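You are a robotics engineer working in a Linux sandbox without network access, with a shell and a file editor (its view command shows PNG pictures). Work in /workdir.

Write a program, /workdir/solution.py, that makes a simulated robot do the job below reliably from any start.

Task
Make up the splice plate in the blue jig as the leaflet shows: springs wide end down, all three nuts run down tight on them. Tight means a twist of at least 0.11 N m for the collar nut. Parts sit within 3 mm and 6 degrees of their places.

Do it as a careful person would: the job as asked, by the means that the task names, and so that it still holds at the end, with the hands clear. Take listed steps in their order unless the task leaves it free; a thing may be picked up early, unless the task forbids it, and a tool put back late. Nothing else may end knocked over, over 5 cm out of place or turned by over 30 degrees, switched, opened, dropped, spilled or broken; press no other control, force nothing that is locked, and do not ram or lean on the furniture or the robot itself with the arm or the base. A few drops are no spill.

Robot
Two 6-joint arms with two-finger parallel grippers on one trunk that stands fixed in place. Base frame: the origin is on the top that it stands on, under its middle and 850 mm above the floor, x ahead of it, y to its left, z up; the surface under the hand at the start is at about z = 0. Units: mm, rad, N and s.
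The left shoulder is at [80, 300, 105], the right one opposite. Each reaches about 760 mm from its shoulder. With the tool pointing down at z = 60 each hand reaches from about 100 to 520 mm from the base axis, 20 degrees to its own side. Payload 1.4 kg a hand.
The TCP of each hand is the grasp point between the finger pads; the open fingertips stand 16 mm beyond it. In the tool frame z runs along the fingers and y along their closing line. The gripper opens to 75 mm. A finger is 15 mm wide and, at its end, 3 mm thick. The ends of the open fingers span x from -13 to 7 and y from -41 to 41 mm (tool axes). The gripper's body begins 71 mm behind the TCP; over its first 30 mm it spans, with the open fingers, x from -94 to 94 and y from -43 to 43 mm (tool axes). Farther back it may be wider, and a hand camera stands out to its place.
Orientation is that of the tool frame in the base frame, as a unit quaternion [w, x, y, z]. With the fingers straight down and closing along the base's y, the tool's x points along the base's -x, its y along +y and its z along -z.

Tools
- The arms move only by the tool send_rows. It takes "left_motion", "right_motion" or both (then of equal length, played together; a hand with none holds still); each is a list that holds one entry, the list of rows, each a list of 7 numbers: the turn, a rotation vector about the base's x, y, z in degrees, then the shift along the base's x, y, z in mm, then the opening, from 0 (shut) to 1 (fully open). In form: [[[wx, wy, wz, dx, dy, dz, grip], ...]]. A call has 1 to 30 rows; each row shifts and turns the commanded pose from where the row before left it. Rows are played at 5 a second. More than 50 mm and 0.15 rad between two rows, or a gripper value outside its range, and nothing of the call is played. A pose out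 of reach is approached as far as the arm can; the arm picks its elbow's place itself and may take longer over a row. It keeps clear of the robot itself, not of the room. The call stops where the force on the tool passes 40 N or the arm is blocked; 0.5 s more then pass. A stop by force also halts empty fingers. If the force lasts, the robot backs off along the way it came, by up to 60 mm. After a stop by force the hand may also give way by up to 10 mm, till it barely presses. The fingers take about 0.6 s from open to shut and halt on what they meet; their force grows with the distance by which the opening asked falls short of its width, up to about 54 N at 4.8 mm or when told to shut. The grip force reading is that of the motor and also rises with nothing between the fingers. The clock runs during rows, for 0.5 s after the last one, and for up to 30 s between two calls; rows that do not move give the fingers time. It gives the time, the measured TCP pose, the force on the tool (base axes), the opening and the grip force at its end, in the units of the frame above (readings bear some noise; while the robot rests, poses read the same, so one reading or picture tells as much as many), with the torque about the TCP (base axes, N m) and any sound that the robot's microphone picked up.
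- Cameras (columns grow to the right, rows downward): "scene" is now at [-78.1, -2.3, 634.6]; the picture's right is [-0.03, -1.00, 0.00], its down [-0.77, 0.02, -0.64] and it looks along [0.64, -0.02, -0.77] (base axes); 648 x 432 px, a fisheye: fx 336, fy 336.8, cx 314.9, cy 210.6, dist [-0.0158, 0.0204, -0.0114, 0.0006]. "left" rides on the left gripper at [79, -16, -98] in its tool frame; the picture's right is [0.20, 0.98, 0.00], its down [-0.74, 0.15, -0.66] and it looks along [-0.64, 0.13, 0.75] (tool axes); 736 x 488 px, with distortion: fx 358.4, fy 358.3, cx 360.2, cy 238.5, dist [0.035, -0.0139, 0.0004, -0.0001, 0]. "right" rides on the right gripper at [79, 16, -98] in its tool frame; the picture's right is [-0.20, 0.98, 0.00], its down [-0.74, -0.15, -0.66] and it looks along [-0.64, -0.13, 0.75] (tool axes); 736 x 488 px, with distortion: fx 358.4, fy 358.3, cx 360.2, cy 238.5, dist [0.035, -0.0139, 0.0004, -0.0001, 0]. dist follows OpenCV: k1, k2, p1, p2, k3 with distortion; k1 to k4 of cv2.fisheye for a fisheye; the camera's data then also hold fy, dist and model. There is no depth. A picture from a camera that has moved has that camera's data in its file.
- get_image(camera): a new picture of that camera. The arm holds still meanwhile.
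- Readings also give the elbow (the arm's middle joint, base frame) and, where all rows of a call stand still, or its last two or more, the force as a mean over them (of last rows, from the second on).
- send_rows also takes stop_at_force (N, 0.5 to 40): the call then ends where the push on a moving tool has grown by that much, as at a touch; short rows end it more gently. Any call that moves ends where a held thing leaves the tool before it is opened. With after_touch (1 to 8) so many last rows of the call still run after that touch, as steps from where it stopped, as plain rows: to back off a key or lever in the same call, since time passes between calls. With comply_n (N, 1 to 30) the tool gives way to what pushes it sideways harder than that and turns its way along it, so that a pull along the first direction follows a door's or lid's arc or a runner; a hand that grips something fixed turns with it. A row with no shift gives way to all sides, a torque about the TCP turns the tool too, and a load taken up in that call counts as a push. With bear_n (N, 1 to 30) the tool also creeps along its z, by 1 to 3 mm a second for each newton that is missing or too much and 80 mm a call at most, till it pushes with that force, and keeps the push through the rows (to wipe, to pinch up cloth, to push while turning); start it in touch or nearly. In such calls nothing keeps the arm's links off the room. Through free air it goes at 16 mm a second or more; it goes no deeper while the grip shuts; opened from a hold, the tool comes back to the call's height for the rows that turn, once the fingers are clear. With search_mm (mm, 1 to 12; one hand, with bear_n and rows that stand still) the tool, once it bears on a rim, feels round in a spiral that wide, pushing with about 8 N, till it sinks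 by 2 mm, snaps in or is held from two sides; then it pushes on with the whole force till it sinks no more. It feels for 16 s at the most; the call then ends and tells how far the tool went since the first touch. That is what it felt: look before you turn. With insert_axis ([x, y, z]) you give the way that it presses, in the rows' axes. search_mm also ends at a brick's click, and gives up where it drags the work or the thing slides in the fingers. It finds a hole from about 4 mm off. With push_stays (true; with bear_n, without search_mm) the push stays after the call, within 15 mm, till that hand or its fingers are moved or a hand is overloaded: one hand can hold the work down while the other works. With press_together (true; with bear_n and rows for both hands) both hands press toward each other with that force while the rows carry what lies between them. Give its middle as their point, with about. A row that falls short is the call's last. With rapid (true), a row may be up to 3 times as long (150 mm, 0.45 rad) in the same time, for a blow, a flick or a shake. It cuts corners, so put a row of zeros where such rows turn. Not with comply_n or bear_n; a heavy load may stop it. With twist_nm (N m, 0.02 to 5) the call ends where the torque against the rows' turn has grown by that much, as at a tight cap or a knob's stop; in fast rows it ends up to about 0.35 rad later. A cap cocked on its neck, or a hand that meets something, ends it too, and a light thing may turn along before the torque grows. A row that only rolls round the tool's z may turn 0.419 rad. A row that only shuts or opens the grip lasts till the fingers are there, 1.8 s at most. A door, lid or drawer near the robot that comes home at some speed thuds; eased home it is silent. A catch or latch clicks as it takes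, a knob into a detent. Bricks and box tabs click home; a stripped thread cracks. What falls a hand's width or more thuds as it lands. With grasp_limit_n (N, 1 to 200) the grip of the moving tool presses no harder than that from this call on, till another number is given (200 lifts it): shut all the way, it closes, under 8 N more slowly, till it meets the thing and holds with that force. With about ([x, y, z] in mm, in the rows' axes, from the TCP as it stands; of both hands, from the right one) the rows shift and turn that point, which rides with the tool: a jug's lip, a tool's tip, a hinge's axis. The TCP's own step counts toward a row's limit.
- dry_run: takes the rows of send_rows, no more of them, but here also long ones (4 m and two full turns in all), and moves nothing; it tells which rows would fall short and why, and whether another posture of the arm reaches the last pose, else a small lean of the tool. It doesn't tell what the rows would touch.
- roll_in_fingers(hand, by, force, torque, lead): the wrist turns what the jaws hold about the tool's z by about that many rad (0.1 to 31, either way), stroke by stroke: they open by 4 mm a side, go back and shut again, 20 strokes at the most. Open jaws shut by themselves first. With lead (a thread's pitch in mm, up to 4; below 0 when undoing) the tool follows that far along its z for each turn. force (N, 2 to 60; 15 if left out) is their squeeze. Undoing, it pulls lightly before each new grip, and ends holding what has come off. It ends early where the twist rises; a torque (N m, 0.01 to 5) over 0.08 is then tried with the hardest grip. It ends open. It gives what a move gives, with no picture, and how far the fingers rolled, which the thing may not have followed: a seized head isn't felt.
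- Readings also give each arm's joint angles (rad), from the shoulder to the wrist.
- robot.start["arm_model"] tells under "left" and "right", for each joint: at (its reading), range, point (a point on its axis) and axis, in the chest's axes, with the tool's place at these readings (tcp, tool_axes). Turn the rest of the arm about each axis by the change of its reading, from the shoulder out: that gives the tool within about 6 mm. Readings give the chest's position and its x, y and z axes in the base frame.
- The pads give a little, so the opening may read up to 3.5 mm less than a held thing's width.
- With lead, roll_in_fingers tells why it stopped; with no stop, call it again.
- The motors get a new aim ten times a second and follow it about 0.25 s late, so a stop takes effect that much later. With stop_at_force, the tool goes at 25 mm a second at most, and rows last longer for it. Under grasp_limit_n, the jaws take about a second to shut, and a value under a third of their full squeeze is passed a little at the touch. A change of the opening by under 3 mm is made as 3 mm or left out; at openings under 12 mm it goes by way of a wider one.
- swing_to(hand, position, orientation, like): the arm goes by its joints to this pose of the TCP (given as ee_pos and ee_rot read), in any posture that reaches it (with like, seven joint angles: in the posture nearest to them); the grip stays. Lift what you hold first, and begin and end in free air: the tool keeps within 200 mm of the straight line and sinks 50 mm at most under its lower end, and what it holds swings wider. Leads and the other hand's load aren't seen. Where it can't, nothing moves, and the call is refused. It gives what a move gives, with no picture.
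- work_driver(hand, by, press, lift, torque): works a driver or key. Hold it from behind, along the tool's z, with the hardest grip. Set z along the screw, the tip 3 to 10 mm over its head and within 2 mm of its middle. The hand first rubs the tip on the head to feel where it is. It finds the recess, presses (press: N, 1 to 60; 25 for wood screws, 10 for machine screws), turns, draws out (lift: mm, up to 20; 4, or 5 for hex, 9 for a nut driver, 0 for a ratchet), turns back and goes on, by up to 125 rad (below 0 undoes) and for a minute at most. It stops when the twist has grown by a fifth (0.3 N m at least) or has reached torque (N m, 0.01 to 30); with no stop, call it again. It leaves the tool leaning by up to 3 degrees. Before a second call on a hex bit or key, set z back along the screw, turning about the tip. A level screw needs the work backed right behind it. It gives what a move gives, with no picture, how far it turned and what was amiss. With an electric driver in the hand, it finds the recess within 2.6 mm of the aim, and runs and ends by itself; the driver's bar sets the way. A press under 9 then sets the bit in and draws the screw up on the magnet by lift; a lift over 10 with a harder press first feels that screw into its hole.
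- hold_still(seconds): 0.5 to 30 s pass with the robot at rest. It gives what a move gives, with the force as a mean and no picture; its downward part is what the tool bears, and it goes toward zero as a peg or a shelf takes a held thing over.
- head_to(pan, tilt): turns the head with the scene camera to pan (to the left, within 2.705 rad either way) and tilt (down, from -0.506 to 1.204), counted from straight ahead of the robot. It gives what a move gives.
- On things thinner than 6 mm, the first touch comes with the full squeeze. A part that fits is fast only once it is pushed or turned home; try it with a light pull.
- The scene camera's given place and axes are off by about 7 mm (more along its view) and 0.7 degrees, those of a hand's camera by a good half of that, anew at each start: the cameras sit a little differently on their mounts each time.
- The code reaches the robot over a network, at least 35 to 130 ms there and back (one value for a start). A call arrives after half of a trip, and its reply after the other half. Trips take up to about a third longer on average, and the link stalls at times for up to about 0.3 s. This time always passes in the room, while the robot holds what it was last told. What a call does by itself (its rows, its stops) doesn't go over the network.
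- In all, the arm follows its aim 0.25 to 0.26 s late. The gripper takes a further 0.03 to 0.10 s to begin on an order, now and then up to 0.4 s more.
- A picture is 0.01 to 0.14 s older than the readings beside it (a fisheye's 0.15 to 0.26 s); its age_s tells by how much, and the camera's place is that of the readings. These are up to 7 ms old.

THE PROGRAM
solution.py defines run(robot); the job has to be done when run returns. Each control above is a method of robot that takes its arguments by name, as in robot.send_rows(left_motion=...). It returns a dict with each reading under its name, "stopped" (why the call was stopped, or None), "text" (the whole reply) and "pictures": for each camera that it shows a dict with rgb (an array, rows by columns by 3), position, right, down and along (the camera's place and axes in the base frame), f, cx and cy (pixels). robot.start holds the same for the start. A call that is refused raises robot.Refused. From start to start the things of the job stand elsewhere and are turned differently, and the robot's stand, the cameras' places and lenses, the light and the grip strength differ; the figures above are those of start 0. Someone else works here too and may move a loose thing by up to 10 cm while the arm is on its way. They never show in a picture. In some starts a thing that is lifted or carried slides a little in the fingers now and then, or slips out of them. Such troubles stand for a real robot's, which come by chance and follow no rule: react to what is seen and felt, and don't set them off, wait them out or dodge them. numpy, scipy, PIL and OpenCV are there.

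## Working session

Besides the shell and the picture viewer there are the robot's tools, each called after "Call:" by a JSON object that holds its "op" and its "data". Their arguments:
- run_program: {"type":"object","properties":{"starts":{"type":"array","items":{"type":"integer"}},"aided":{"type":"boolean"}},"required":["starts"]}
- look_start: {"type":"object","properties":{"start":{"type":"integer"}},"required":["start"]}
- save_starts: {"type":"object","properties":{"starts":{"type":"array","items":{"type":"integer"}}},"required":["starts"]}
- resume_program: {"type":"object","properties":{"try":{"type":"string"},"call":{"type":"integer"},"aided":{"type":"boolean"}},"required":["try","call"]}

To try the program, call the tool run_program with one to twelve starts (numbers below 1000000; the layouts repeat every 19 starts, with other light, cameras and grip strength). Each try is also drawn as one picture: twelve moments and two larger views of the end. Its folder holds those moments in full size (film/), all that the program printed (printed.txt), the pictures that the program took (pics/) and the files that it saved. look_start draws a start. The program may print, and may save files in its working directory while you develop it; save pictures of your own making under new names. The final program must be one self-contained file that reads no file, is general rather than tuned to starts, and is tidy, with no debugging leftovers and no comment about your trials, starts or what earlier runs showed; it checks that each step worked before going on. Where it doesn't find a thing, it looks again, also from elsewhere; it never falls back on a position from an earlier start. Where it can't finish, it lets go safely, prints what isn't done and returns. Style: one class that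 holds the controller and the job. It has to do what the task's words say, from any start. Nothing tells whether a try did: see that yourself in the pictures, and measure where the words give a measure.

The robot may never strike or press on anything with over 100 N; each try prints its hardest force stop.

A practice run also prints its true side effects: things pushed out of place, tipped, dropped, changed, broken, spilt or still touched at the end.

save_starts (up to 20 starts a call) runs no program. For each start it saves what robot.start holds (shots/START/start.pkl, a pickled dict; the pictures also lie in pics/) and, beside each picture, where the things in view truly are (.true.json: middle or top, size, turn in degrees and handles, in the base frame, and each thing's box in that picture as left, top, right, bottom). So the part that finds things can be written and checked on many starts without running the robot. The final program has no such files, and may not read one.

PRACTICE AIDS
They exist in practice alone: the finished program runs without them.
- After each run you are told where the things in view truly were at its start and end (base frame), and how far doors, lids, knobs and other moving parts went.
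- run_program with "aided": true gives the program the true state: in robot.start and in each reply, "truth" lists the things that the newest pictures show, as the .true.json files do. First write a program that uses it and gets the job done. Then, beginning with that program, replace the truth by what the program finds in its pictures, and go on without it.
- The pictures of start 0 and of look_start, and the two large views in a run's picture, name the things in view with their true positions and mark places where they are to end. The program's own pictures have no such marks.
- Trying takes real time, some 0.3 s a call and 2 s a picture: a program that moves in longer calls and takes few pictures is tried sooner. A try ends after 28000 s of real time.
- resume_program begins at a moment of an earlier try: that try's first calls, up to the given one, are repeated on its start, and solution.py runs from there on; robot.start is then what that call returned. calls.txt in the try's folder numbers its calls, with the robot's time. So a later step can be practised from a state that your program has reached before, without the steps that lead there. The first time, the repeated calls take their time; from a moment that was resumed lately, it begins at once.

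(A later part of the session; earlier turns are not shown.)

Call:
{"op": "run_program", "data": {"starts": [97,109,114,115,116,119,120,122,125,127,130,132], "aided": true}}

```text
start 97: the program ran to its end; ended at 1864 s after 1156 calls; force stops 0; side effects: none; picture: runs/018_start97/film.png
truly, at the start (base frame, mm): splice plate middle [280.0, 293.0, 27.0], turned -90.0 degrees; bare bolt middle [469.0, 313.0, 38.0], turned 123.0 degrees; dished washer middle [280.0, -255.0, 23.0], turned -90.0 degrees; cone spring middle [190.0, -5.0, 23.0], turned -144.0 degrees; bare bolt middle [505.0, 266.0, 38.0], turned -145.0 degrees; dished washer middle [280.0, -320.0, 23.0], turned -90.0 degrees; cone spring middle [350.0, -320.0, 23.0], turned -90.0 degrees; bare bolt middle [222.0, 162.0, 38.0], turned 77.0 degrees; dished washer middle [280.0, -385.0, 23.0], turned -90.0 degrees; cone spring middle [388.0, -435.0, 18.0], turned 71.0 degrees; collar nut middle [212.0, -121.0, 19.0], turned 11.0 degrees; collar nut middle [420.0, -320.0, 19.0], turned -90.0 degrees; slotted rail middle [645.0, 392.0, 50.0], turned -89.0 degrees; slotted rail middle [650.0, -191.0, 50.0], turned -90.0 degrees; sprung washer middle [649.0, 152.0, 111.0], slid to 8.0 (shut 0.0, open 18.0); hammer bolt middle [649.0, 152.0, 115.0], turned -89.0 degrees
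truly, at the end (base frame, mm): splice plate middle [280.0, -1.0, 40.0], turned 90.0 degrees; bare bolt middle [280.0, 100.0, 52.0], turned 88.0 degrees; dished washer middle [279.0, 100.0, 44.0], turned -165.0 degrees; cone spring middle [281.0, 100.0, 57.0], turned -122.0 degrees; bare bolt middle [280.0, -1.0, 52.0], turned -92.0 degrees; dished washer middle [280.0, -1.0, 44.0], turned -15.0 degrees; cone spring middle [281.0, 0.0, 57.0], turned 25.0 degrees; bare bolt middle [280.0, -100.0, 52.0], turned 88.0 degrees; dished washer middle [281.0, -101.0, 44.0], turned -15.0 degrees; cone spring middle [282.0, -101.0, 57.0], turned 71.0 degrees; collar nut middle [280.0, 100.0, 74.0], turned 120.0 degrees; collar nut middle [280.0, -1.0, 74.0], turned 138.0 degrees; collar nut middle [280.0, -100.0, 74.0], turned -69.0 degrees; hammer bolt middle [314.0, 541.0, 26.0], turned -33.0 degrees; ring spanner middle [246.0, -653.0, 4.0], turned -78.0 degrees; marker pen middle [330.0, -640.0, 9.0], turned -65.0 degrees
truly, parts that move: sprung washer slides from 0 (shut) to 18 (open) mm: 8 at the start, -0 to 8 on the way, -0 at the end; flange nut turns from 0 (shut) to 3703 (open) degrees: -0 at the start, -0 to -0 on the way, -0 at the end; flange nut turns from 0 (shut) to 3703 (open) degrees: -0 at the start, -0 to -0 on the way, -0 at the end; flange nut turns from 0 (shut) to 3703 (open) degrees: -0 at the start, -0 to -0 on the way, -0 at the end; flange nut turns from 0 (shut) to 3703 (open) degrees: 0 at the start, 0 to 0 on the way, 0 at the end; flange nut turns from 0 (shut) to 3703 (open) degrees: 0 at the start, 0 to 0 on the way, 0 at the end; flange nut turns from 0 (shut) to 2051 (open) degrees: 0 at the start, 0 to 0 on the way, 0 at the end
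The splice plate is made up and its three nuts are tight.

start 109: the program ran to its end; ended at 1930 s after 1258 calls; force stops 0; side effects: none; picture: runs/018_start109/film.png
truly, at the start (base frame, mm): splice plate middle [230.0, 493.0, 27.0], turned -90.0 degrees; bare bolt middle [449.0, 489.0, 38.0], turned -40.0 degrees; dished washer middle [230.0, -55.0, 23.0], turned -90.0 degrees; cone spring middle [300.0, -55.0, 23.0], turned -90.0 degrees; bare bolt middle [146.0, 482.0, 38.0], turned 18.0 degrees; dished washer middle [230.0, -120.0, 23.0], turned -90.0 degrees; cone spring middle [300.0, -120.0, 23.0], turned -90.0 degrees; bare bolt middle [158.0, 318.0, 38.0], turned -27.0 degrees; dished washer middle [230.0, -185.0, 23.0], turned -90.0 degrees; cone spring middle [300.0, -185.0, 23.0], turned -90.0 degrees; collar nut middle [200.0, 26.0, 19.0], turned 115.0 degrees; collar nut middle [370.0, -120.0, 19.0], turned -90.0 degrees; collar nut middle [449.0, -224.0, 19.0], turned -19.0 degrees; leaflet middle [423.0, 200.0, 145.0], turned -90.0 degrees; green kit board middle [325.0, 200.0, 12.0], turned -90.0 degrees; bolt jig middle [230.0, 200.0, 24.0], turned -90.0 degrees
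truly, at the end (base frame, mm): splice plate middle [230.0, 198.0, 40.0], turned 90.0 degrees; dished washer middle [229.0, 298.0, 44.0], turned -75.0 degrees; cone spring middle [231.0, 299.0, 57.0], turned 18.0 degrees; bare bolt middle [230.0, 99.0, 52.0], turned 88.0 degrees; dished washer middle [228.0, 200.0, 44.0], turned -150.0 degrees; cone spring middle [230.0, 198.0, 57.0], turned -171.0 degrees; bare bolt middle [230.0, 199.0, 52.0], turned -92.0 degrees; dished washer middle [230.0, 99.0, 44.0], turned -119.0 degrees; cone spring middle [229.0, 98.0, 57.0], turned -108.0 degrees; collar nut middle [230.0, 299.0, 74.0], turned 151.0 degrees; collar nut middle [230.0, 199.0, 74.0], turned -84.0 degrees; collar nut middle [230.0, 99.0, 74.0], turned -25.0 degrees; ring spanner middle [196.0, -453.0, 4.0], turned -78.0 degrees; marker pen middle [280.0, -440.0, 9.0], turned -65.0 degrees; bolt jig middle [230.0, 200.0, 24.0], turned -90.0 degrees; short bracket middle [420.0, -480.0, 6.0], turned -20.0 degrees
truly, parts that move: flange nut turns from 0 (shut) to 1438 (open) degrees: 0 at the start, 0 to 0 on the way, 0 at the end; flange nut turns from 0 (shut) to 3703 (open) degrees: 0 at the start, 0 to 0 on the way, 0 at the end; flange nut turns from 0 (shut) to 2051 (open) degrees: 0 at the start, 0 to 0 on the way, 0 at the end
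The splice plate is made up and its three nuts are tight.

start 114: the program ran to its end; ended at 1479 s after 976 calls; force stops 0; side effects: none; picture: runs/018_start114/film.png
truly, at the start (base frame, mm): splice plate middle [280.0, 393.0, 27.0], turned -90.0 degrees; bare bolt middle [224.0, 330.0, 38.0], turned 135.0 degrees; dished washer middle [280.0, -155.0, 23.0], turned -90.0 degrees; cone spring middle [344.0, -168.0, 23.0], turned -151.0 degrees; bare bolt middle [206.0, 414.0, 38.0], turned -150.0 degrees; dished washer middle [280.0, -220.0, 23.0], turned -90.0 degrees; cone spring middle [369.0, -224.0, 23.0], turned 128.0 degrees; bare bolt middle [210.0, 212.0, 38.0], turned 118.0 degrees; dished washer middle [280.0, -285.0, 23.0], turned -90.0 degrees; cone spring middle [350.0, -285.0, 23.0], turned -90.0 degrees; collar nut middle [315.0, -95.0, 19.0], turned 154.0 degrees; collar nut middle [420.0, -220.0, 19.0], turned -90.0 degrees; collar nut middle [232.0, -313.0, 19.0], turned 175.0 degrees; bolt jig middle [280.0, 100.0, 24.0], turned -90.0 degrees; green kit board middle [375.0, 100.0, 12.0], turned -90.0 degrees; leaflet middle [473.0, 100.0, 145.0], turned -90.0 degrees
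truly, at the end (base frame, mm): splice plate middle [281.0, 99.0, 40.0], turned 90.0 degrees; bare bolt middle [280.0, 100.0, 52.0], turned 88.0 degrees; dished washer middle [280.0, 200.0, 44.0], turned 68.0 degrees; cone spring middle [281.0, 199.0, 57.0], turned -138.0 degrees; bare bolt middle [280.0, 200.0, 52.0], turned 88.0 degrees; dished washer middle [278.0, 100.0, 44.0], turned -150.0 degrees; cone spring middle [279.0, 100.0, 57.0], turned -40.0 degrees; bare bolt middle [280.0, -1.0, 52.0], turned 88.0 degrees; dished washer middle [282.0, 1.0, 44.0], turned -60.0 degrees; cone spring middle [282.0, -1.0, 57.0], turned -32.0 degrees; collar nut middle [280.0, 200.0, 74.0], turned -83.0 degrees; collar nut middle [280.0, 100.0, 74.0], turned -163.0 degrees; collar nut middle [280.0, -1.0, 74.0], turned -145.0 degrees; ring spanner middle [246.0, -553.0, 4.0], turned -78.0 degrees; marker pen middle [330.0, -540.0, 9.0], turned -65.0 degrees; flange nut middle [314.0, 641.0, 40.0], turned to 0.0 degrees (shut 0.0, open 3703.0)
truly, parts that move: sprung washer slides from 0 (shut) to 18 (open) mm: -0 at the start, -0 to -0 on the way, -0 at the end; flange nut turns from 0 (shut) to 3703 (open) degrees: 0 at the start, 0 to 0 on the way, 0 at the end
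The splice plate is made up and its three nuts are tight.

start 115: the program ran to its end; ended at 1657 s after 1120 calls; force stops 0; side effects: none; picture: runs/018_start115/film.png
truly, at the start (base frame, mm): splice plate middle [280.0, 393.0, 27.0], turned -90.0 degrees; bare bolt middle [468.0, 552.0, 6.0], turned -67.0 degrees; dished washer middle [280.0, -155.0, 23.0], turned -90.0 degrees; cone spring middle [181.0, -119.0, 23.0], turned -15.0 degrees; bare bolt middle [457.0, 360.0, 38.0], turned 21.0 degrees; dished washer middle [280.0, -220.0, 23.0], turned -90.0 degrees; cone spring middle [471.0, -175.0, 23.0], turned -115.0 degrees; bare bolt middle [351.0, 60.0, 38.0], turned -85.0 degrees; dished washer middle [280.0, -285.0, 23.0], turned -90.0 degrees; cone spring middle [395.0, -339.0, 17.0], turned 67.0 degrees; collar nut middle [303.0, -100.0, 19.0], turned 51.0 degrees; collar nut middle [490.0, -252.0, 19.0], turned 103.0 degrees; collar nut middle [473.0, -341.0, 7.0], turned 61.0 degrees; bolt jig middle [280.0, 100.0, 24.0], turned -90.0 degrees; green kit board middle [375.0, 100.0, 12.0], turned -90.0 degrees; leaflet middle [473.0, 100.0, 145.0], turned -90.0 degrees
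truly, at the end (base frame, mm): splice plate middle [280.0, 99.0, 40.0], turned 90.0 degrees; dished washer middle [279.0, 199.0, 44.0], turned 60.0 degrees; bare bolt middle [280.0, 100.0, 52.0], turned 88.0 degrees; dished washer middle [279.0, 99.0, 44.0], turned 45.0 degrees; cone spring middle [280.0, 99.0, 57.0], turned 58.0 degrees; bare bolt middle [280.0, 0.0, 52.0], turned -92.0 degrees; dished washer middle [279.0, -1.0, 44.0], turned -16.0 degrees; cone spring middle [279.0, 0.0, 57.0], turned 132.0 degrees; collar nut middle [280.0, 200.0, 74.0], turned -82.0 degrees; collar nut middle [280.0, 100.0, 74.0], turned 100.0 degrees; collar nut middle [280.0, 0.0, 74.0], turned 91.0 degrees; ring spanner middle [246.0, -553.0, 4.0], turned -78.0 degrees; marker pen middle [330.0, -540.0, 9.0], turned -65.0 degrees; short bracket middle [470.0, -580.0, 6.0], turned -20.0 degrees; bolt jig middle [280.0, 100.0, 24.0], turned -90.0 degrees; flange nut middle [338.0, -765.0, 126.0], turned to 0.0 degrees (shut 0.0, open 1438.0)
truly, parts that move: sprung washer slides from 0 (shut) to 18 (open) mm: -0 at the start, -0 to 8 on the way, -0 at the end; flange nut turns from 0 (shut) to 3703 (open) degrees: 0 at the start, 0 to 0 on the way, 0 at the end; flange nut turns from 0 (shut) to 3703 (open) degrees: 0 at the start, 0 to 0 on the way, 0 at the end; flange nut turns from 0 (shut) to 3703 (open) degrees: -0 at the start, -0 to -0 on the way, -0 at the end; flange nut turns from 0 (shut) to 2051 (open) degrees: 0 at the start, 0 to 0 on the way, 0 at the end; flange nut turns from 0 (shut) to 1438 (open) degrees: 0 at the start, 0 to 0 on the way, 0 at the end
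The splice plate is made up and its three nuts are tight.

start 116: the program ran to its end; ended at 1492 s after 949 calls; force stops 0; side effects: none; picture: runs/018_start116/film.png
truly, at the start (base frame, mm): splice plate middle [280.0, 293.0, 27.0], turned -90.0 degrees; bare bolt middle [469.0, 313.0, 38.0], turned 123.0 degrees; dished washer middle [280.0, -255.0, 23.0], turned -90.0 degrees; cone spring middle [190.0, -5.0, 23.0], turned -144.0 degrees; bare bolt middle [505.0, 266.0, 38.0], turned -145.0 degrees; dished washer middle [280.0, -320.0, 23.0], turned -90.0 degrees; cone spring middle [350.0, -320.0, 23.0], turned -90.0 degrees; bare bolt middle [222.0, 162.0, 38.0], turned 77.0 degrees; dished washer middle [280.0, -385.0, 23.0], turned -90.0 degrees; cone spring middle [388.0, -435.0, 18.0], turned 71.0 degrees; collar nut middle [212.0, -121.0, 19.0], turned 11.0 degrees; collar nut middle [420.0, -320.0, 19.0], turned -90.0 degrees; slotted rail middle [645.0, 392.0, 50.0], turned -89.0 degrees; slotted rail middle [650.0, -191.0, 50.0], turned -90.0 degrees; sprung washer middle [649.0, 152.0, 111.0], slid to 8.0 (shut 0.0, open 18.0); hammer bolt middle [649.0, 152.0, 115.0], turned -89.0 degrees
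truly, at the end (base frame, mm): splice plate middle [281.0, 0.0, 40.0], turned 90.0 degrees; bare bolt middle [280.0, 100.0, 52.0], turned 88.0 degrees; dished washer middle [281.0, 100.0, 44.0], turned 90.0 degrees; cone spring middle [278.0, 100.0, 57.0], turned -121.0 degrees; bare bolt middle [280.0, 0.0, 52.0], turned -92.0 degrees; dished washer middle [280.0, -1.0, 44.0], turned -45.0 degrees; cone spring middle [279.0, -1.0, 57.0], turned -1.0 degrees; bare bolt middle [280.0, -100.0, 52.0], turned -92.0 degrees; dished washer middle [281.0, -100.0, 44.0], turned -75.0 degrees; cone spring middle [279.0, -102.0, 57.0], turned 48.0 degrees; collar nut middle [280.0, 100.0, 74.0], turned -82.0 degrees; collar nut middle [280.0, 0.0, 74.0], turned 41.0 degrees; collar nut middle [280.0, -100.0, 74.0], turned 143.0 degrees; ring spanner middle [246.0, -653.0, 4.0], turned -78.0 degrees; marker pen middle [330.0, -640.0, 9.0], turned -65.0 degrees; short bracket middle [470.0, -680.0, 6.0], turned -20.0 degrees
truly, parts that move: sprung washer slides from 0 (shut) to 18 (open) mm: 8 at the start, -0 to 8 on the way, -0 at the end; flange nut turns from 0 (shut) to 3703 (open) degrees: -0 at the start, -0 to -0 on the way, 0 at the end; flange nut turns from 0 (shut) to 3703 (open) degrees: -0 at the start, -0 to -0 on the way, -0 at the end; flange nut turns from 0 (shut) to 3703 (open) degrees: -0 at the start, -0 to -0 on the way, -0 at the end; flange nut turns from 0 (shut) to 3703 (open) degrees: 0 at the start, 0 to 0 on the way, 0 at the end; flange nut turns from 0 (shut) to 3703 (open) degrees: 0 at the start, 0 to 0 on the way, 0 at the end; flange nut turns from 0 (shut) to 2051 (open) degrees: 0 at the start, 0 to 0 on the way, 0 at the end
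The splice plate is made up and its three nuts are tight.

start 119: the program ran to its end; ended at 1292 s after 926 calls; force stops 0; side effects: none; picture: runs/018_start119/film.png
truly, at the start (base frame, mm): splice plate middle [280.0, 793.0, 27.0], turned -90.0 degrees; bare bolt middle [441.0, 827.0, 38.0], turned -27.0 degrees; dished washer middle [280.0, 245.0, 23.0], turned -90.0 degrees; cone spring middle [344.0, 233.0, 23.0], turned -175.0 degrees; bare bolt middle [224.0, 701.0, 38.0], turned 150.0 degrees; dished washer middle [280.0, 180.0, 23.0], turned -90.0 degrees; cone spring middle [350.0, 180.0, 23.0], turned -90.0 degrees; bare bolt middle [223.0, 837.0, 38.0], turned -112.0 degrees; dished washer middle [280.0, 115.0, 23.0], turned -90.0 degrees; cone spring middle [360.0, 86.0, 23.0], turned -31.0 degrees; collar nut middle [235.0, 296.0, 19.0], turned -148.0 degrees; collar nut middle [420.0, 180.0, 19.0], turned -90.0 degrees; collar nut middle [216.0, 62.0, 7.0], turned 142.0 degrees; sprung washer middle [438.0, -365.0, 111.0], slid to 11.0 (shut 0.0, open 18.0); flange nut middle [338.0, -365.0, 126.0], turned to 0.0 degrees (shut 0.0, open 1438.0); sprung washer middle [338.0, -365.0, 111.0], slid to 11.0 (shut 0.0, open 18.0)
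truly, at the end (base frame, mm): splice plate middle [281.0, 501.0, 40.0], turned -90.0 degrees; bare bolt middle [280.0, 500.0, 52.0], turned -92.0 degrees; dished washer middle [282.0, 600.0, 44.0], turned -60.0 degrees; cone spring middle [281.0, 599.0, 57.0], turned -114.0 degrees; bare bolt middle [280.0, 400.0, 52.0], turned 88.0 degrees; dished washer middle [281.0, 498.0, 44.0], turned -75.0 degrees; cone spring middle [281.0, 498.0, 57.0], turned -18.0 degrees; bare bolt middle [280.0, 600.0, 52.0], turned 89.0 degrees; dished washer middle [281.0, 399.0, 44.0], turned -90.0 degrees; cone spring middle [282.0, 399.0, 57.0], turned 40.0 degrees; collar nut middle [280.0, 600.0, 74.0], turned -81.0 degrees; collar nut middle [280.0, 500.0, 74.0], turned -22.0 degrees; collar nut middle [280.0, 400.0, 74.0], turned -144.0 degrees; flange nut middle [338.0, -365.0, 126.0], turned to 0.0 degrees (shut 0.0, open 1438.0); sprung washer middle [338.0, -365.0, 111.0], slid to 11.0 (shut 0.0, open 18.0); hammer bolt middle [338.0, -365.0, 112.0], turned -90.0 degrees
truly, parts that move: sprung washer slides from 0 (shut) to 18 (open) mm: 11 at the start, 11 to 11 on the way, 11 at the end; flange nut turns from 0 (shut) to 1438 (open) degrees: 0 at the start, 0 to 0 on the way, 0 at the end; flange nut turns from 0 (shut) to 1438 (open) degrees: 0 at the start, 0 to 0 on the way, 0 at the end; flange nut turns from 0 (shut) to 1438 (open) degrees: 0 at the start, 0 to 0 on the way, 0 at the end
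The splice plate is made up and its three nuts are tight.

start 120: the program ran to its end; ended at 2032 s after 1236 calls; force stops 0; side effects: none; picture: runs/018_start120/film.png
truly, at the start (base frame, mm): splice plate middle [230.0, 443.0, 27.0], turned -90.0 degrees; bare bolt middle [394.0, 469.0, 38.0], turned 60.0 degrees; dished washer middle [230.0, -105.0, 23.0], turned -90.0 degrees; cone spring middle [300.0, -105.0, 23.0], turned -90.0 degrees; dished washer middle [230.0, -170.0, 23.0], turned -90.0 degrees; cone spring middle [300.0, -170.0, 23.0], turned -90.0 degrees; bare bolt middle [370.0, 392.0, 38.0], turned 47.0 degrees; dished washer middle [230.0, -235.0, 23.0], turned -90.0 degrees; cone spring middle [407.0, -299.0, 11.0], turned -26.0 degrees; collar nut middle [152.0, 11.0, 19.0], turned -168.0 degrees; collar nut middle [288.0, -213.0, 19.0], turned 2.0 degrees; collar nut middle [468.0, -214.0, 19.0], turned 129.0 degrees; leaflet middle [423.0, 150.0, 145.0], turned -90.0 degrees; green kit board middle [325.0, 150.0, 12.0], turned -90.0 degrees; bolt jig middle [230.0, 150.0, 24.0], turned -90.0 degrees; short bracket middle [420.0, -530.0, 6.0], turned -20.0 degrees
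truly, at the end (base frame, mm): splice plate middle [229.0, 149.0, 40.0], turned 90.0 degrees; dished washer middle [229.0, 248.0, 44.0], turned 45.0 degrees; bare bolt middle [230.0, 49.0, 52.0], turned 89.0 degrees; dished washer middle [228.0, 151.0, 44.0], turned -149.0 degrees; cone spring middle [231.0, 149.0, 57.0], turned 14.0 degrees; bare bolt middle [230.0, 149.0, 52.0], turned 88.0 degrees; dished washer middle [229.0, 49.0, 44.0], turned -45.0 degrees; cone spring middle [229.0, 50.0, 57.0], turned 105.0 degrees; collar nut middle [230.0, 249.0, 74.0], turned 147.0 degrees; collar nut middle [230.0, 49.0, 74.0], turned 154.0 degrees; collar nut middle [230.0, 149.0, 74.0], turned 155.0 degrees; ring spanner middle [196.0, -503.0, 4.0], turned -78.0 degrees; marker pen middle [280.0, -490.0, 9.0], turned -65.0 degrees; short bracket middle [420.0, -530.0, 6.0], turned -20.0 degrees; bolt jig middle [230.0, 150.0, 24.0], turned -90.0 degrees; rail offcut middle [288.0, -715.0, 50.0], turned -180.0 degrees
truly, parts that move: flange nut turns from 0 (shut) to 3703 (open) degrees: -0 at the start, -0 to -0 on the way, 0 at the end; flange nut turns from 0 (shut) to 1438 (open) degrees: 0 at the start, 0 to 0 on the way, 0 at the end; flange nut turns from 0 (shut) to 2051 (open) degrees: 0 at the start, 0 to 0 on the way, 0 at the end
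The splice plate is made up and its three nuts are tight.

start 122: the program ran to its end; ended at 1594 s after 980 calls; force stops 0; side effects: none; picture: runs/018_start122/film.png
truly, at the start (base frame, mm): splice plate middle [230.0, 393.0, 27.0], turned -90.0 degrees; bare bolt middle [425.0, 500.0, 38.0], turned -14.0 degrees; dished washer middle [230.0, -155.0, 23.0], turned -90.0 degrees; cone spring middle [300.0, -155.0, 23.0], turned -90.0 degrees; bare bolt middle [386.0, 386.0, 38.0], turned 116.0 degrees; dished washer middle [230.0, -220.0, 23.0], turned -90.0 degrees; cone spring middle [401.0, -218.0, 23.0], turned 52.0 degrees; bare bolt middle [393.0, 446.0, 38.0], turned -69.0 degrees; dished washer middle [230.0, -285.0, 23.0], turned -90.0 degrees; cone spring middle [429.0, -290.0, 23.0], turned 160.0 degrees; collar nut middle [347.0, -169.0, 19.0], turned 158.0 degrees; collar nut middle [348.0, -233.0, 19.0], turned -52.0 degrees; collar nut middle [368.0, -335.0, 13.0], turned 174.0 degrees; leaflet middle [423.0, 100.0, 145.0], turned -90.0 degrees; green kit board middle [325.0, 100.0, 12.0], turned -90.0 degrees; bolt jig middle [230.0, 100.0, 24.0], turned -90.0 degrees
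truly, at the end (base frame, mm): splice plate middle [230.0, 99.0, 40.0], turned 90.0 degrees; bare bolt middle [230.0, 200.0, 52.0], turned -92.0 degrees; dished washer middle [228.0, 200.0, 44.0], turned 60.0 degrees; cone spring middle [227.0, 200.0, 57.0], turned 57.0 degrees; dished washer middle [228.0, 100.0, 44.0], turned -120.0 degrees; cone spring middle [229.0, 100.0, 57.0], turned 16.0 degrees; bare bolt middle [230.0, 100.0, 52.0], turned -92.0 degrees; dished washer middle [231.0, -1.0, 44.0], turned -60.0 degrees; collar nut middle [230.0, 200.0, 74.0], turned -33.0 degrees; collar nut middle [230.0, 100.0, 74.0], turned 36.0 degrees; collar nut middle [230.0, 0.0, 74.0], turned -88.0 degrees; ring spanner middle [196.0, -553.0, 4.0], turned -78.0 degrees; marker pen middle [280.0, -540.0, 9.0], turned -65.0 degrees; short bracket middle [420.0, -580.0, 6.0], turned -20.0 degrees; bolt jig middle [230.0, 100.0, 24.0], turned -90.0 degrees; rail offcut middle [288.0, -765.0, 50.0], turned -180.0 degrees
truly, parts that move: flange nut turns from 0 (shut) to 3703 (open) degrees: -0 at the start, -0 to -0 on the way, 0 at the end; sprung washer slides from 0 (shut) to 18 (open) mm: -0 at the start, -0 to -0 on the way, -0 at the end
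The splice plate is made up and its three nuts are tight.

start 125: the program ran to its end; ended at 2075 s after 1213 calls; force stops 0; side effects: none; picture: runs/018_start125/film.png
truly, at the start (base frame, mm): splice plate middle [280.0, 443.0, 27.0], turned -90.0 degrees; bare bolt middle [211.0, 371.0, 38.0], turned -57.0 degrees; dished washer middle [280.0, -105.0, 23.0], turned -90.0 degrees; cone spring middle [350.0, -105.0, 23.0], turned -90.0 degrees; bare bolt middle [472.0, 435.0, 38.0], turned -154.0 degrees; dished washer middle [280.0, -170.0, 23.0], turned -90.0 degrees; cone spring middle [350.0, -170.0, 23.0], turned -90.0 degrees; bare bolt middle [444.0, 628.0, 6.0], turned -3.0 degrees; dished washer middle [280.0, -235.0, 23.0], turned -90.0 degrees; cone spring middle [353.0, -254.0, 23.0], turned -25.0 degrees; collar nut middle [348.0, -51.0, 19.0], turned -71.0 degrees; collar nut middle [430.0, -169.0, 19.0], turned -113.0 degrees; collar nut middle [403.0, -310.0, 7.0], turned -155.0 degrees; bolt jig middle [280.0, 150.0, 24.0], turned -90.0 degrees; green kit board middle [375.0, 150.0, 12.0], turned -90.0 degrees; leaflet middle [473.0, 150.0, 145.0], turned -90.0 degrees
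truly, at the end (base frame, mm): splice plate middle [280.0, 151.0, 40.0], turned 90.0 degrees; bare bolt middle [280.0, 150.0, 52.0], turned -90.0 degrees; dished washer middle [112.0, 233.0, 17.0], turned 8.0 degrees; cone spring middle [350.0, -105.0, 23.0], turned -90.0 degrees; bare bolt middle [280.0, 250.0, 52.0], turned -90.0 degrees; dished washer middle [279.0, 150.0, 44.0], turned 75.0 degrees; cone spring middle [350.0, -170.0, 23.0], turned -90.0 degrees; bare bolt middle [280.0, 50.0, 52.0], turned 90.0 degrees; dished washer middle [282.0, 249.0, 44.0], turned -46.0 degrees; cone spring middle [353.0, -254.0, 23.0], turned -25.0 degrees; collar nut middle [348.0, -51.0, 19.0], turned -71.0 degrees; collar nut middle [430.0, -169.0, 19.0], turned -113.0 degrees; collar nut middle [403.0, -310.0, 7.0], turned -155.0 degrees; ring spanner middle [246.0, -503.0, 4.0], turned -78.0 degrees; marker pen middle [330.0, -490.0, 9.0], turned -65.0 degrees; short bracket middle [470.0, -530.0, 6.0], turned -20.0 degrees
truly, parts that move: flange nut turns from 0 (shut) to 3703 (open) degrees: 0 at the start, 0 to 0 on the way, 0 at the end; sprung washer slides from 0 (shut) to 18 (open) mm: -0 at the start, -0 to -0 on the way, -0 at the end; flange nut turns from 0 (shut) to 1438 (open) degrees: 0 at the start, 0 to 0 on the way, 0 at the end
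Stopped, as the washer is no longer where it was seen.
Not fitted: 1 x washer, 3 x spring, 3 x nut

start 127: the program ran to its end; ended at 1490 s after 930 calls; force stops 0; side effects: none; picture: runs/018_start127/film.png
truly, at the start (base frame, mm): splice plate middle [230.0, 293.0, 27.0], turned -90.0 degrees; bare bolt middle [392.0, 466.0, 6.0], turned 5.0 degrees; dished washer middle [230.0, -255.0, 23.0], turned -90.0 degrees; cone spring middle [300.0, -255.0, 23.0], turned -90.0 degrees; dished washer middle [230.0, -320.0, 23.0], turned -90.0 degrees; cone spring middle [300.0, -320.0, 23.0], turned -90.0 degrees; bare bolt middle [442.0, 279.0, 38.0], turned -12.0 degrees; cone spring middle [300.0, -385.0, 23.0], turned -90.0 degrees; collar nut middle [347.0, -243.0, 19.0], turned -172.0 degrees; collar nut middle [407.0, -320.0, 19.0], turned -113.0 degrees; collar nut middle [384.0, -411.0, 19.0], turned -147.0 degrees; flange nut middle [597.0, 252.0, 129.0], turned to 0.0 degrees (shut 0.0, open 2051.0); sprung washer middle [597.0, 252.0, 111.0], slid to 8.0 (shut 0.0, open 18.0); hammer bolt middle [597.0, 252.0, 115.0], turned -89.0 degrees; slotted rail middle [595.0, 392.0, 50.0], turned -89.0 degrees; slotted rail middle [600.0, -191.0, 50.0], turned -90.0 degrees
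truly, at the end (base frame, mm): splice plate middle [230.0, 0.0, 40.0], turned 90.0 degrees; dished washer middle [230.0, 100.0, 44.0], turned -105.0 degrees; bare bolt middle [230.0, 0.0, 52.0], turned 88.0 degrees; dished washer middle [230.0, 1.0, 44.0], turned -30.0 degrees; cone spring middle [229.0, 1.0, 57.0], turned 0.0 degrees; bare bolt middle [230.0, -100.0, 52.0], turned -92.0 degrees; dished washer middle [230.0, -101.0, 44.0], turned -16.0 degrees; cone spring middle [229.0, -100.0, 57.0], turned 20.0 degrees; collar nut middle [230.0, 100.0, 74.0], turned 93.0 degrees; collar nut middle [230.0, 0.0, 74.0], turned -81.0 degrees; collar nut middle [230.0, -100.0, 74.0], turned -85.0 degrees; marker pen middle [280.0, -640.0, 9.0], turned -65.0 degrees; ring spanner middle [196.0, -653.0, 4.0], turned -78.0 degrees; short bracket middle [420.0, -680.0, 6.0], turned -20.0 degrees; slotted rail middle [595.0, 392.0, 50.0], turned -89.0 degrees; impact wrench middle [473.0, 729.0, 143.0], turned 85.0 degrees
truly, parts that move: flange nut turns from 0 (shut) to 2051 (open) degrees: 0 at the start, 0 to 0 on the way, 0 at the end; sprung washer slides from 0 (shut) to 18 (open) mm: 8 at the start, -0 to 8 on the way, -0 at the end; flange nut turns from 0 (shut) to 3703 (open) degrees: 0 at the start, 0 to 0 on the way, 0 at the end; flange nut turns from 0 (shut) to 3703 (open) degrees: 0 at the start, 0 to 0 on the way, 0 at the end; flange nut turns from 0 (shut) to 3703 (open) degrees: -0 at the start, -0 to -0 on the way, -0 at the end; flange nut turns from 0 (shut) to 3703 (open) degrees: 0 at the start, 0 to 0 on the way, 0 at the end; flange nut turns from 0 (shut) to 3703 (open) degrees: -0 at the start, -0 to -0 on the way, -0 at the end
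The splice plate is made up and its three nuts are tight.

start 130: the program ran to its end; ended at 1873 s after 1148 calls; force stops 0; side effects: none; picture: runs/018_start130/film.png
truly, at the start (base frame, mm): splice plate middle [280.0, 443.0, 27.0], turned -90.0 degrees; bare bolt middle [445.0, 401.0, 38.0], turned -2.0 degrees; dished washer middle [280.0, -105.0, 23.0], turned -90.0 degrees; cone spring middle [373.0, -99.0, 23.0], turned 87.0 degrees; bare bolt middle [222.0, 448.0, 38.0], turned -94.0 degrees; dished washer middle [280.0, -170.0, 23.0], turned -90.0 degrees; cone spring middle [350.0, -170.0, 23.0], turned -90.0 degrees; bare bolt middle [450.0, 499.0, 38.0], turned -50.0 degrees; dished washer middle [280.0, -235.0, 23.0], turned -90.0 degrees; cone spring middle [380.0, -289.0, 17.0], turned 177.0 degrees; collar nut middle [347.0, 114.0, 19.0], turned 155.0 degrees; collar nut middle [340.0, -222.0, 19.0], turned -20.0 degrees; collar nut middle [493.0, -284.0, 13.0], turned -150.0 degrees; bolt jig middle [280.0, 150.0, 24.0], turned -90.0 degrees; green kit board middle [375.0, 150.0, 12.0], turned -90.0 degrees; leaflet middle [473.0, 150.0, 145.0], turned -90.0 degrees
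truly, at the end (base frame, mm): splice plate middle [279.0, 148.0, 40.0], turned 90.0 degrees; bare bolt middle [280.0, 49.0, 52.0], turned -92.0 degrees; dished washer middle [279.0, 250.0, 44.0], turned 46.0 degrees; dished washer middle [280.0, 149.0, 44.0], turned -45.0 degrees; cone spring middle [281.0, 149.0, 57.0], turned 21.0 degrees; bare bolt middle [280.0, 149.0, 52.0], turned -92.0 degrees; dished washer middle [281.0, 50.0, 44.0], turned -30.0 degrees; cone spring middle [281.0, 49.0, 57.0], turned 5.0 degrees; collar nut middle [280.0, 249.0, 74.0], turned -154.0 degrees; collar nut middle [280.0, 149.0, 74.0], turned -25.0 degrees; collar nut middle [280.0, 49.0, 74.0], turned 96.0 degrees; ring spanner middle [246.0, -503.0, 4.0], turned -78.0 degrees; marker pen middle [330.0, -490.0, 9.0], turned -65.0 degrees; bolt jig middle [280.0, 150.0, 24.0], turned -90.0 degrees; short bracket middle [470.0, -530.0, 6.0], turned -20.0 degrees; rail offcut middle [338.0, -715.0, 50.0], turned -180.0 degrees
truly, parts that move: flange nut turns from 0 (shut) to 3703 (open) degrees: 0 at the start, 0 to 0 on the way, 0 at the end; flange nut turns from 0 (shut) to 3703 (open) degrees: -0 at the start, -0 to -0 on the way, -0 at the end; flange nut turns from 0 (shut) to 3703 (open) degrees: -0 at the start, -0 to -0 on the way, -0 at the end; sprung washer slides from 0 (shut) to 18 (open) mm: -0 at the start, -0 to 8 on the way, -0 at the end; flange nut turns from 0 (shut) to 2051 (open) degrees: 0 at the start, 0 to 0 on the way, 0 at the end
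The splice plate is made up and its three nuts are tight.

start 132: the program ran to its end; ended at 1478 s after 1006 calls; force stops 0; side effects: none; picture: runs/018_start132/film.png
truly, at the start (base frame, mm): splice plate middle [280.0, 493.0, 27.0], turned -90.0 degrees; bare bolt middle [424.0, 435.0, 38.0], turned 177.0 degrees; dished washer middle [280.0, -55.0, 23.0], turned -90.0 degrees; cone spring middle [363.0, -52.0, 23.0], turned -149.0 degrees; dished washer middle [280.0, -120.0, 23.0], turned -90.0 degrees; cone spring middle [353.0, -111.0, 23.0], turned 28.0 degrees; bare bolt middle [346.0, 159.0, 38.0], turned 46.0 degrees; dished washer middle [280.0, -185.0, 23.0], turned -90.0 degrees; cone spring middle [354.0, -238.0, 17.0], turned 97.0 degrees; collar nut middle [314.0, 27.0, 19.0], turned 127.0 degrees; collar nut middle [407.0, -131.0, 19.0], turned -73.0 degrees; collar nut middle [499.0, -260.0, 7.0], turned 86.0 degrees; bolt jig middle [280.0, 200.0, 24.0], turned -90.0 degrees; green kit board middle [375.0, 200.0, 12.0], turned -90.0 degrees; leaflet middle [473.0, 200.0, 145.0], turned -90.0 degrees; marker pen middle [330.0, -440.0, 9.0], turned -65.0 degrees
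truly, at the end (base frame, mm): splice plate middle [280.0, 200.0, 40.0], turned 90.0 degrees; bare bolt middle [280.0, 299.0, 52.0], turned -92.0 degrees; dished washer middle [281.0, 300.0, 44.0], turned 60.0 degrees; cone spring middle [280.0, 300.0, 57.0], turned -71.0 degrees; bare bolt middle [280.0, 199.0, 52.0], turned -92.0 degrees; dished washer middle [280.0, 200.0, 44.0], turned 46.0 degrees; cone spring middle [280.0, 200.0, 57.0], turned 161.0 degrees; bare bolt middle [280.0, 99.0, 52.0], turned 88.0 degrees; dished washer middle [280.0, 101.0, 44.0], turned -105.0 degrees; cone spring middle [280.0, 100.0, 57.0], turned 63.0 degrees; collar nut middle [280.0, 299.0, 74.0], turned -145.0 degrees; collar nut middle [280.0, 199.0, 74.0], turned 97.0 degrees; collar nut middle [280.0, 99.0, 74.0], turned 38.0 degrees; ring spanner middle [246.0, -453.0, 4.0], turned -78.0 degrees; marker pen middle [330.0, -440.0, 9.0], turned -65.0 degrees; bolt jig middle [280.0, 200.0, 24.0], turned -90.0 degrees
truly, parts that move: flange nut turns from 0 (shut) to 1438 (open) degrees: 0 at the start, 0 to 0 on the way, 0 at the end; flange nut turns from 0 (shut) to 3703 (open) degrees: 0 at the start, 0 to 0 on the way, 0 at the end
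The splice plate is made up and its three nuts are tight.
```

```bash
cd /workdir; grep -n "TROUBLE\|FITTED\|STOP\|SOUND" runs/018_start125/dev.txt | cut -c1-220 | head -50
```

```text
26:   STOP 53 send_rows stopped in row 7 (left hand): the held thing left the tool; the commanded pose is now the measured one
27:  53 t125 TROUBLE RuntimeError('the bolt slipped out of the fingers') ['attempt', 'bring', 'lay_down', 'travel', 'route', 'sweep', 'play']
90: 188 t278 TROUBLE RuntimeError('the bolt is no longer where it was seen') ['attempt', 'bring', 'lay_down', 'locate', 'locate']
120: 265 t374 FITTED bolt 100.0 [('bolt', [0, 100, 52], 0, -90)]
136: 302 t411 FITTED bolt 0.0 [('bolt', [0, 0, 52], 0, -90)]
153: 340 t452 FITTED bolt -100.0 [('bolt', [0, -100, 52], 0, 90)]
173: 392 t509 FITTED plate 0.0 [('plate', [1, 1, 40], 0, 90), ('bolt', [0, 0, 52], 0, -90)]
186:   STOP 424 send_rows stopped in row 1 (left hand): the held thing left the tool; the commanded pose is now the measured one
187: 424 t548 TROUBLE RuntimeError('the washer slipped out of the fingers') ['attempt', 'bring', 'lower_ring', 'advance', 'advance', 'play']
215: 511 t688 TROUBLE RuntimeError('the washer has not stayed at its place') ['attempt', 'bring', 'check_set']
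339: 851 t1161 FITTED washer 100.0 [('bolt', [0, 100, 52], 0, -90), ('washer', [2, 99, 44], 0, -46)]
349: 893 t1268 TROUBLE RuntimeError('the washer is no longer where it was seen') ['attempt', 'bring', 'approach', 'locate', 'locate']
393:1016 t1423 FITTED washer 0.0 [('plate', [0, 1, 40], 0, 90), ('bolt', [0, 0, 52], 0, -90), ('washer', [-1, 0, 44], 180, 75)]
398:1019 t1429 TROUBLE RuntimeError('the washer is no longer where it was seen') ['attempt', 'bring', 'approach', 'locate', 'locate']
406:1030 t1466 TROUBLE RuntimeError('the washer is no longer where it was seen') ['attempt', 'bring', 'approach', 'locate', 'locate']
416:1041 t1502 TROUBLE RuntimeError('the washer is no longer where it was seen') ['attempt', 'bring', 'approach', 'locate', 'locate']
424:1050 t1532 TROUBLE RuntimeError('the washer is no longer where it was seen') ['attempt', 'bring', 'approach', 'locate', 'locate']
431:1059 t1560 TROUBLE RuntimeError('the washer is no longer where it was seen') ['attempt', 'bring', 'approach', 'locate', 'locate']
438:1068 t1591 TROUBLE RuntimeError('the washer is no longer where it was seen') ['attempt', 'bring', 'approach', 'locate', 'locate']
446:1077 t1624 TROUBLE RuntimeError('the washer is no longer where it was seen') ['attempt', 'bring', 'approach', 'locate', 'locate']
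453:1086 t1653 TROUBLE RuntimeError('the washer is no longer where it was seen') ['attempt', 'bring', 'approach', 'locate', 'locate']
461:1097 t1692 TROUBLE RuntimeError('the washer is no longer where it was seen') ['attempt', 'bring', 'approach', 'locate', 'locate']
470:1106 t1723 TROUBLE RuntimeError('the washer is no longer where it was seen') ['attempt', 'bring', 'approach', 'locate', 'locate']
478:1117 t1758 TROUBLE RuntimeError('the washer is no longer where it was seen') ['attempt', 'bring', 'approach', 'locate', 'locate']
486:1128 t1793 TROUBLE RuntimeError('the washer is no longer where it was seen') ['attempt', 'bring', 'approach', 'locate', 'locate']
495:1137 t1826 TROUBLE RuntimeError('the washer is no longer where it was seen') ['attempt', 'bring', 'approach', 'locate', 'locate']
503:1148 t1861 TROUBLE RuntimeError('the washer is no longer where it was seen') ['attempt', 'bring', 'approach', 'locate', 'locate']
510:1159 t1899 TROUBLE RuntimeError('the washer is no longer where it was seen') ['attempt', 'bring', 'approach', 'locate', 'locate']
518:1168 t1930 TROUBLE RuntimeError('the washer is no longer where it was seen') ['attempt', 'bring', 'approach', 'locate', 'locate']
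525:1177 t1961 TROUBLE RuntimeError('the washer is no longer where it was seen') ['attempt', 'bring', 'approach', 'locate', 'locate']
532:1186 t1994 TROUBLE RuntimeError('the washer is no longer where it was seen') ['attempt', 'bring', 'approach', 'locate', 'locate']
540:1197 t2030 TROUBLE RuntimeError('the washer is no longer where it was seen') ['attempt', 'bring', 'approach', 'locate', 'locate']
547:1206 t2060 TROUBLE RuntimeError('the washer is no longer where it was seen') ['attempt', 'bring', 'approach', 'locate', 'locate']
```

```bash
cd /workdir/dev; export OMP_NUM_THREADS=1 OPENBLAS_NUM_THREADS=1; python hist.py 018; cat lg.sh; grep -c TROUBLE ../runs/018_*/dev.txt
```

```text
018_start122 100 cone spring {'bolt jig': (0, 0), 'bare bolt': (0, 0), 'splice plate': (0, -1), 'dished washer': (-2, 0), 'cone spring': (-3, 0), 'collar nut': (0, 0, 74)}
dished washer [(0.0, 3), (1.0, 13), (1.4, 7), (2.0, 5), (2.2, 5)]
cone spring [(0.0, 3), (1.0, 12), (1.4, 9), (2.0, 2), (2.2, 6), (3.0, 1)]
splice plate [(0.0, 6), (1.0, 12), (1.4, 9), (2.0, 3), (2.2, 3)]
bare bolt [(0.0, 19), (1.0, 14)]
#!/bin/bash
# lg.sh run from to : compact log between call numbers
awk -v a=$2 -v b=$3 '$1+0>=a && $1+0<=b || (/SHORT|STOP|SOUND|REFUSED/ && $2+0>=a && $2+0<=b)' /workdir/runs/$1/dev.txt | sed -e 's/ jump .*//; s/ F \[.*//; s/  */ /g; s/\[ /[/g; s/\.\([] ]\)/\1/g; s/RuntimeError//; s/yaw \(-*[0-9]*\)\.0/yaw \1/; s/'"'"'//g' | cut -c1-170
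../runs/018_start109/dev.txt:4
../runs/018_start114/dev.txt:1
../runs/018_start115/dev.txt:2
../runs/018_start116/dev.txt:0
../runs/018_start119/dev.txt:0
../runs/018_start120/dev.txt:4
../runs/018_start122/dev.txt:0
../runs/018_start125/dev.txt:25
../runs/018_start127/dev.txt:0
../runs/018_start130/dev.txt:3
../runs/018_start132/dev.txt:0
../runs/018_start97/dev.txt:2
```

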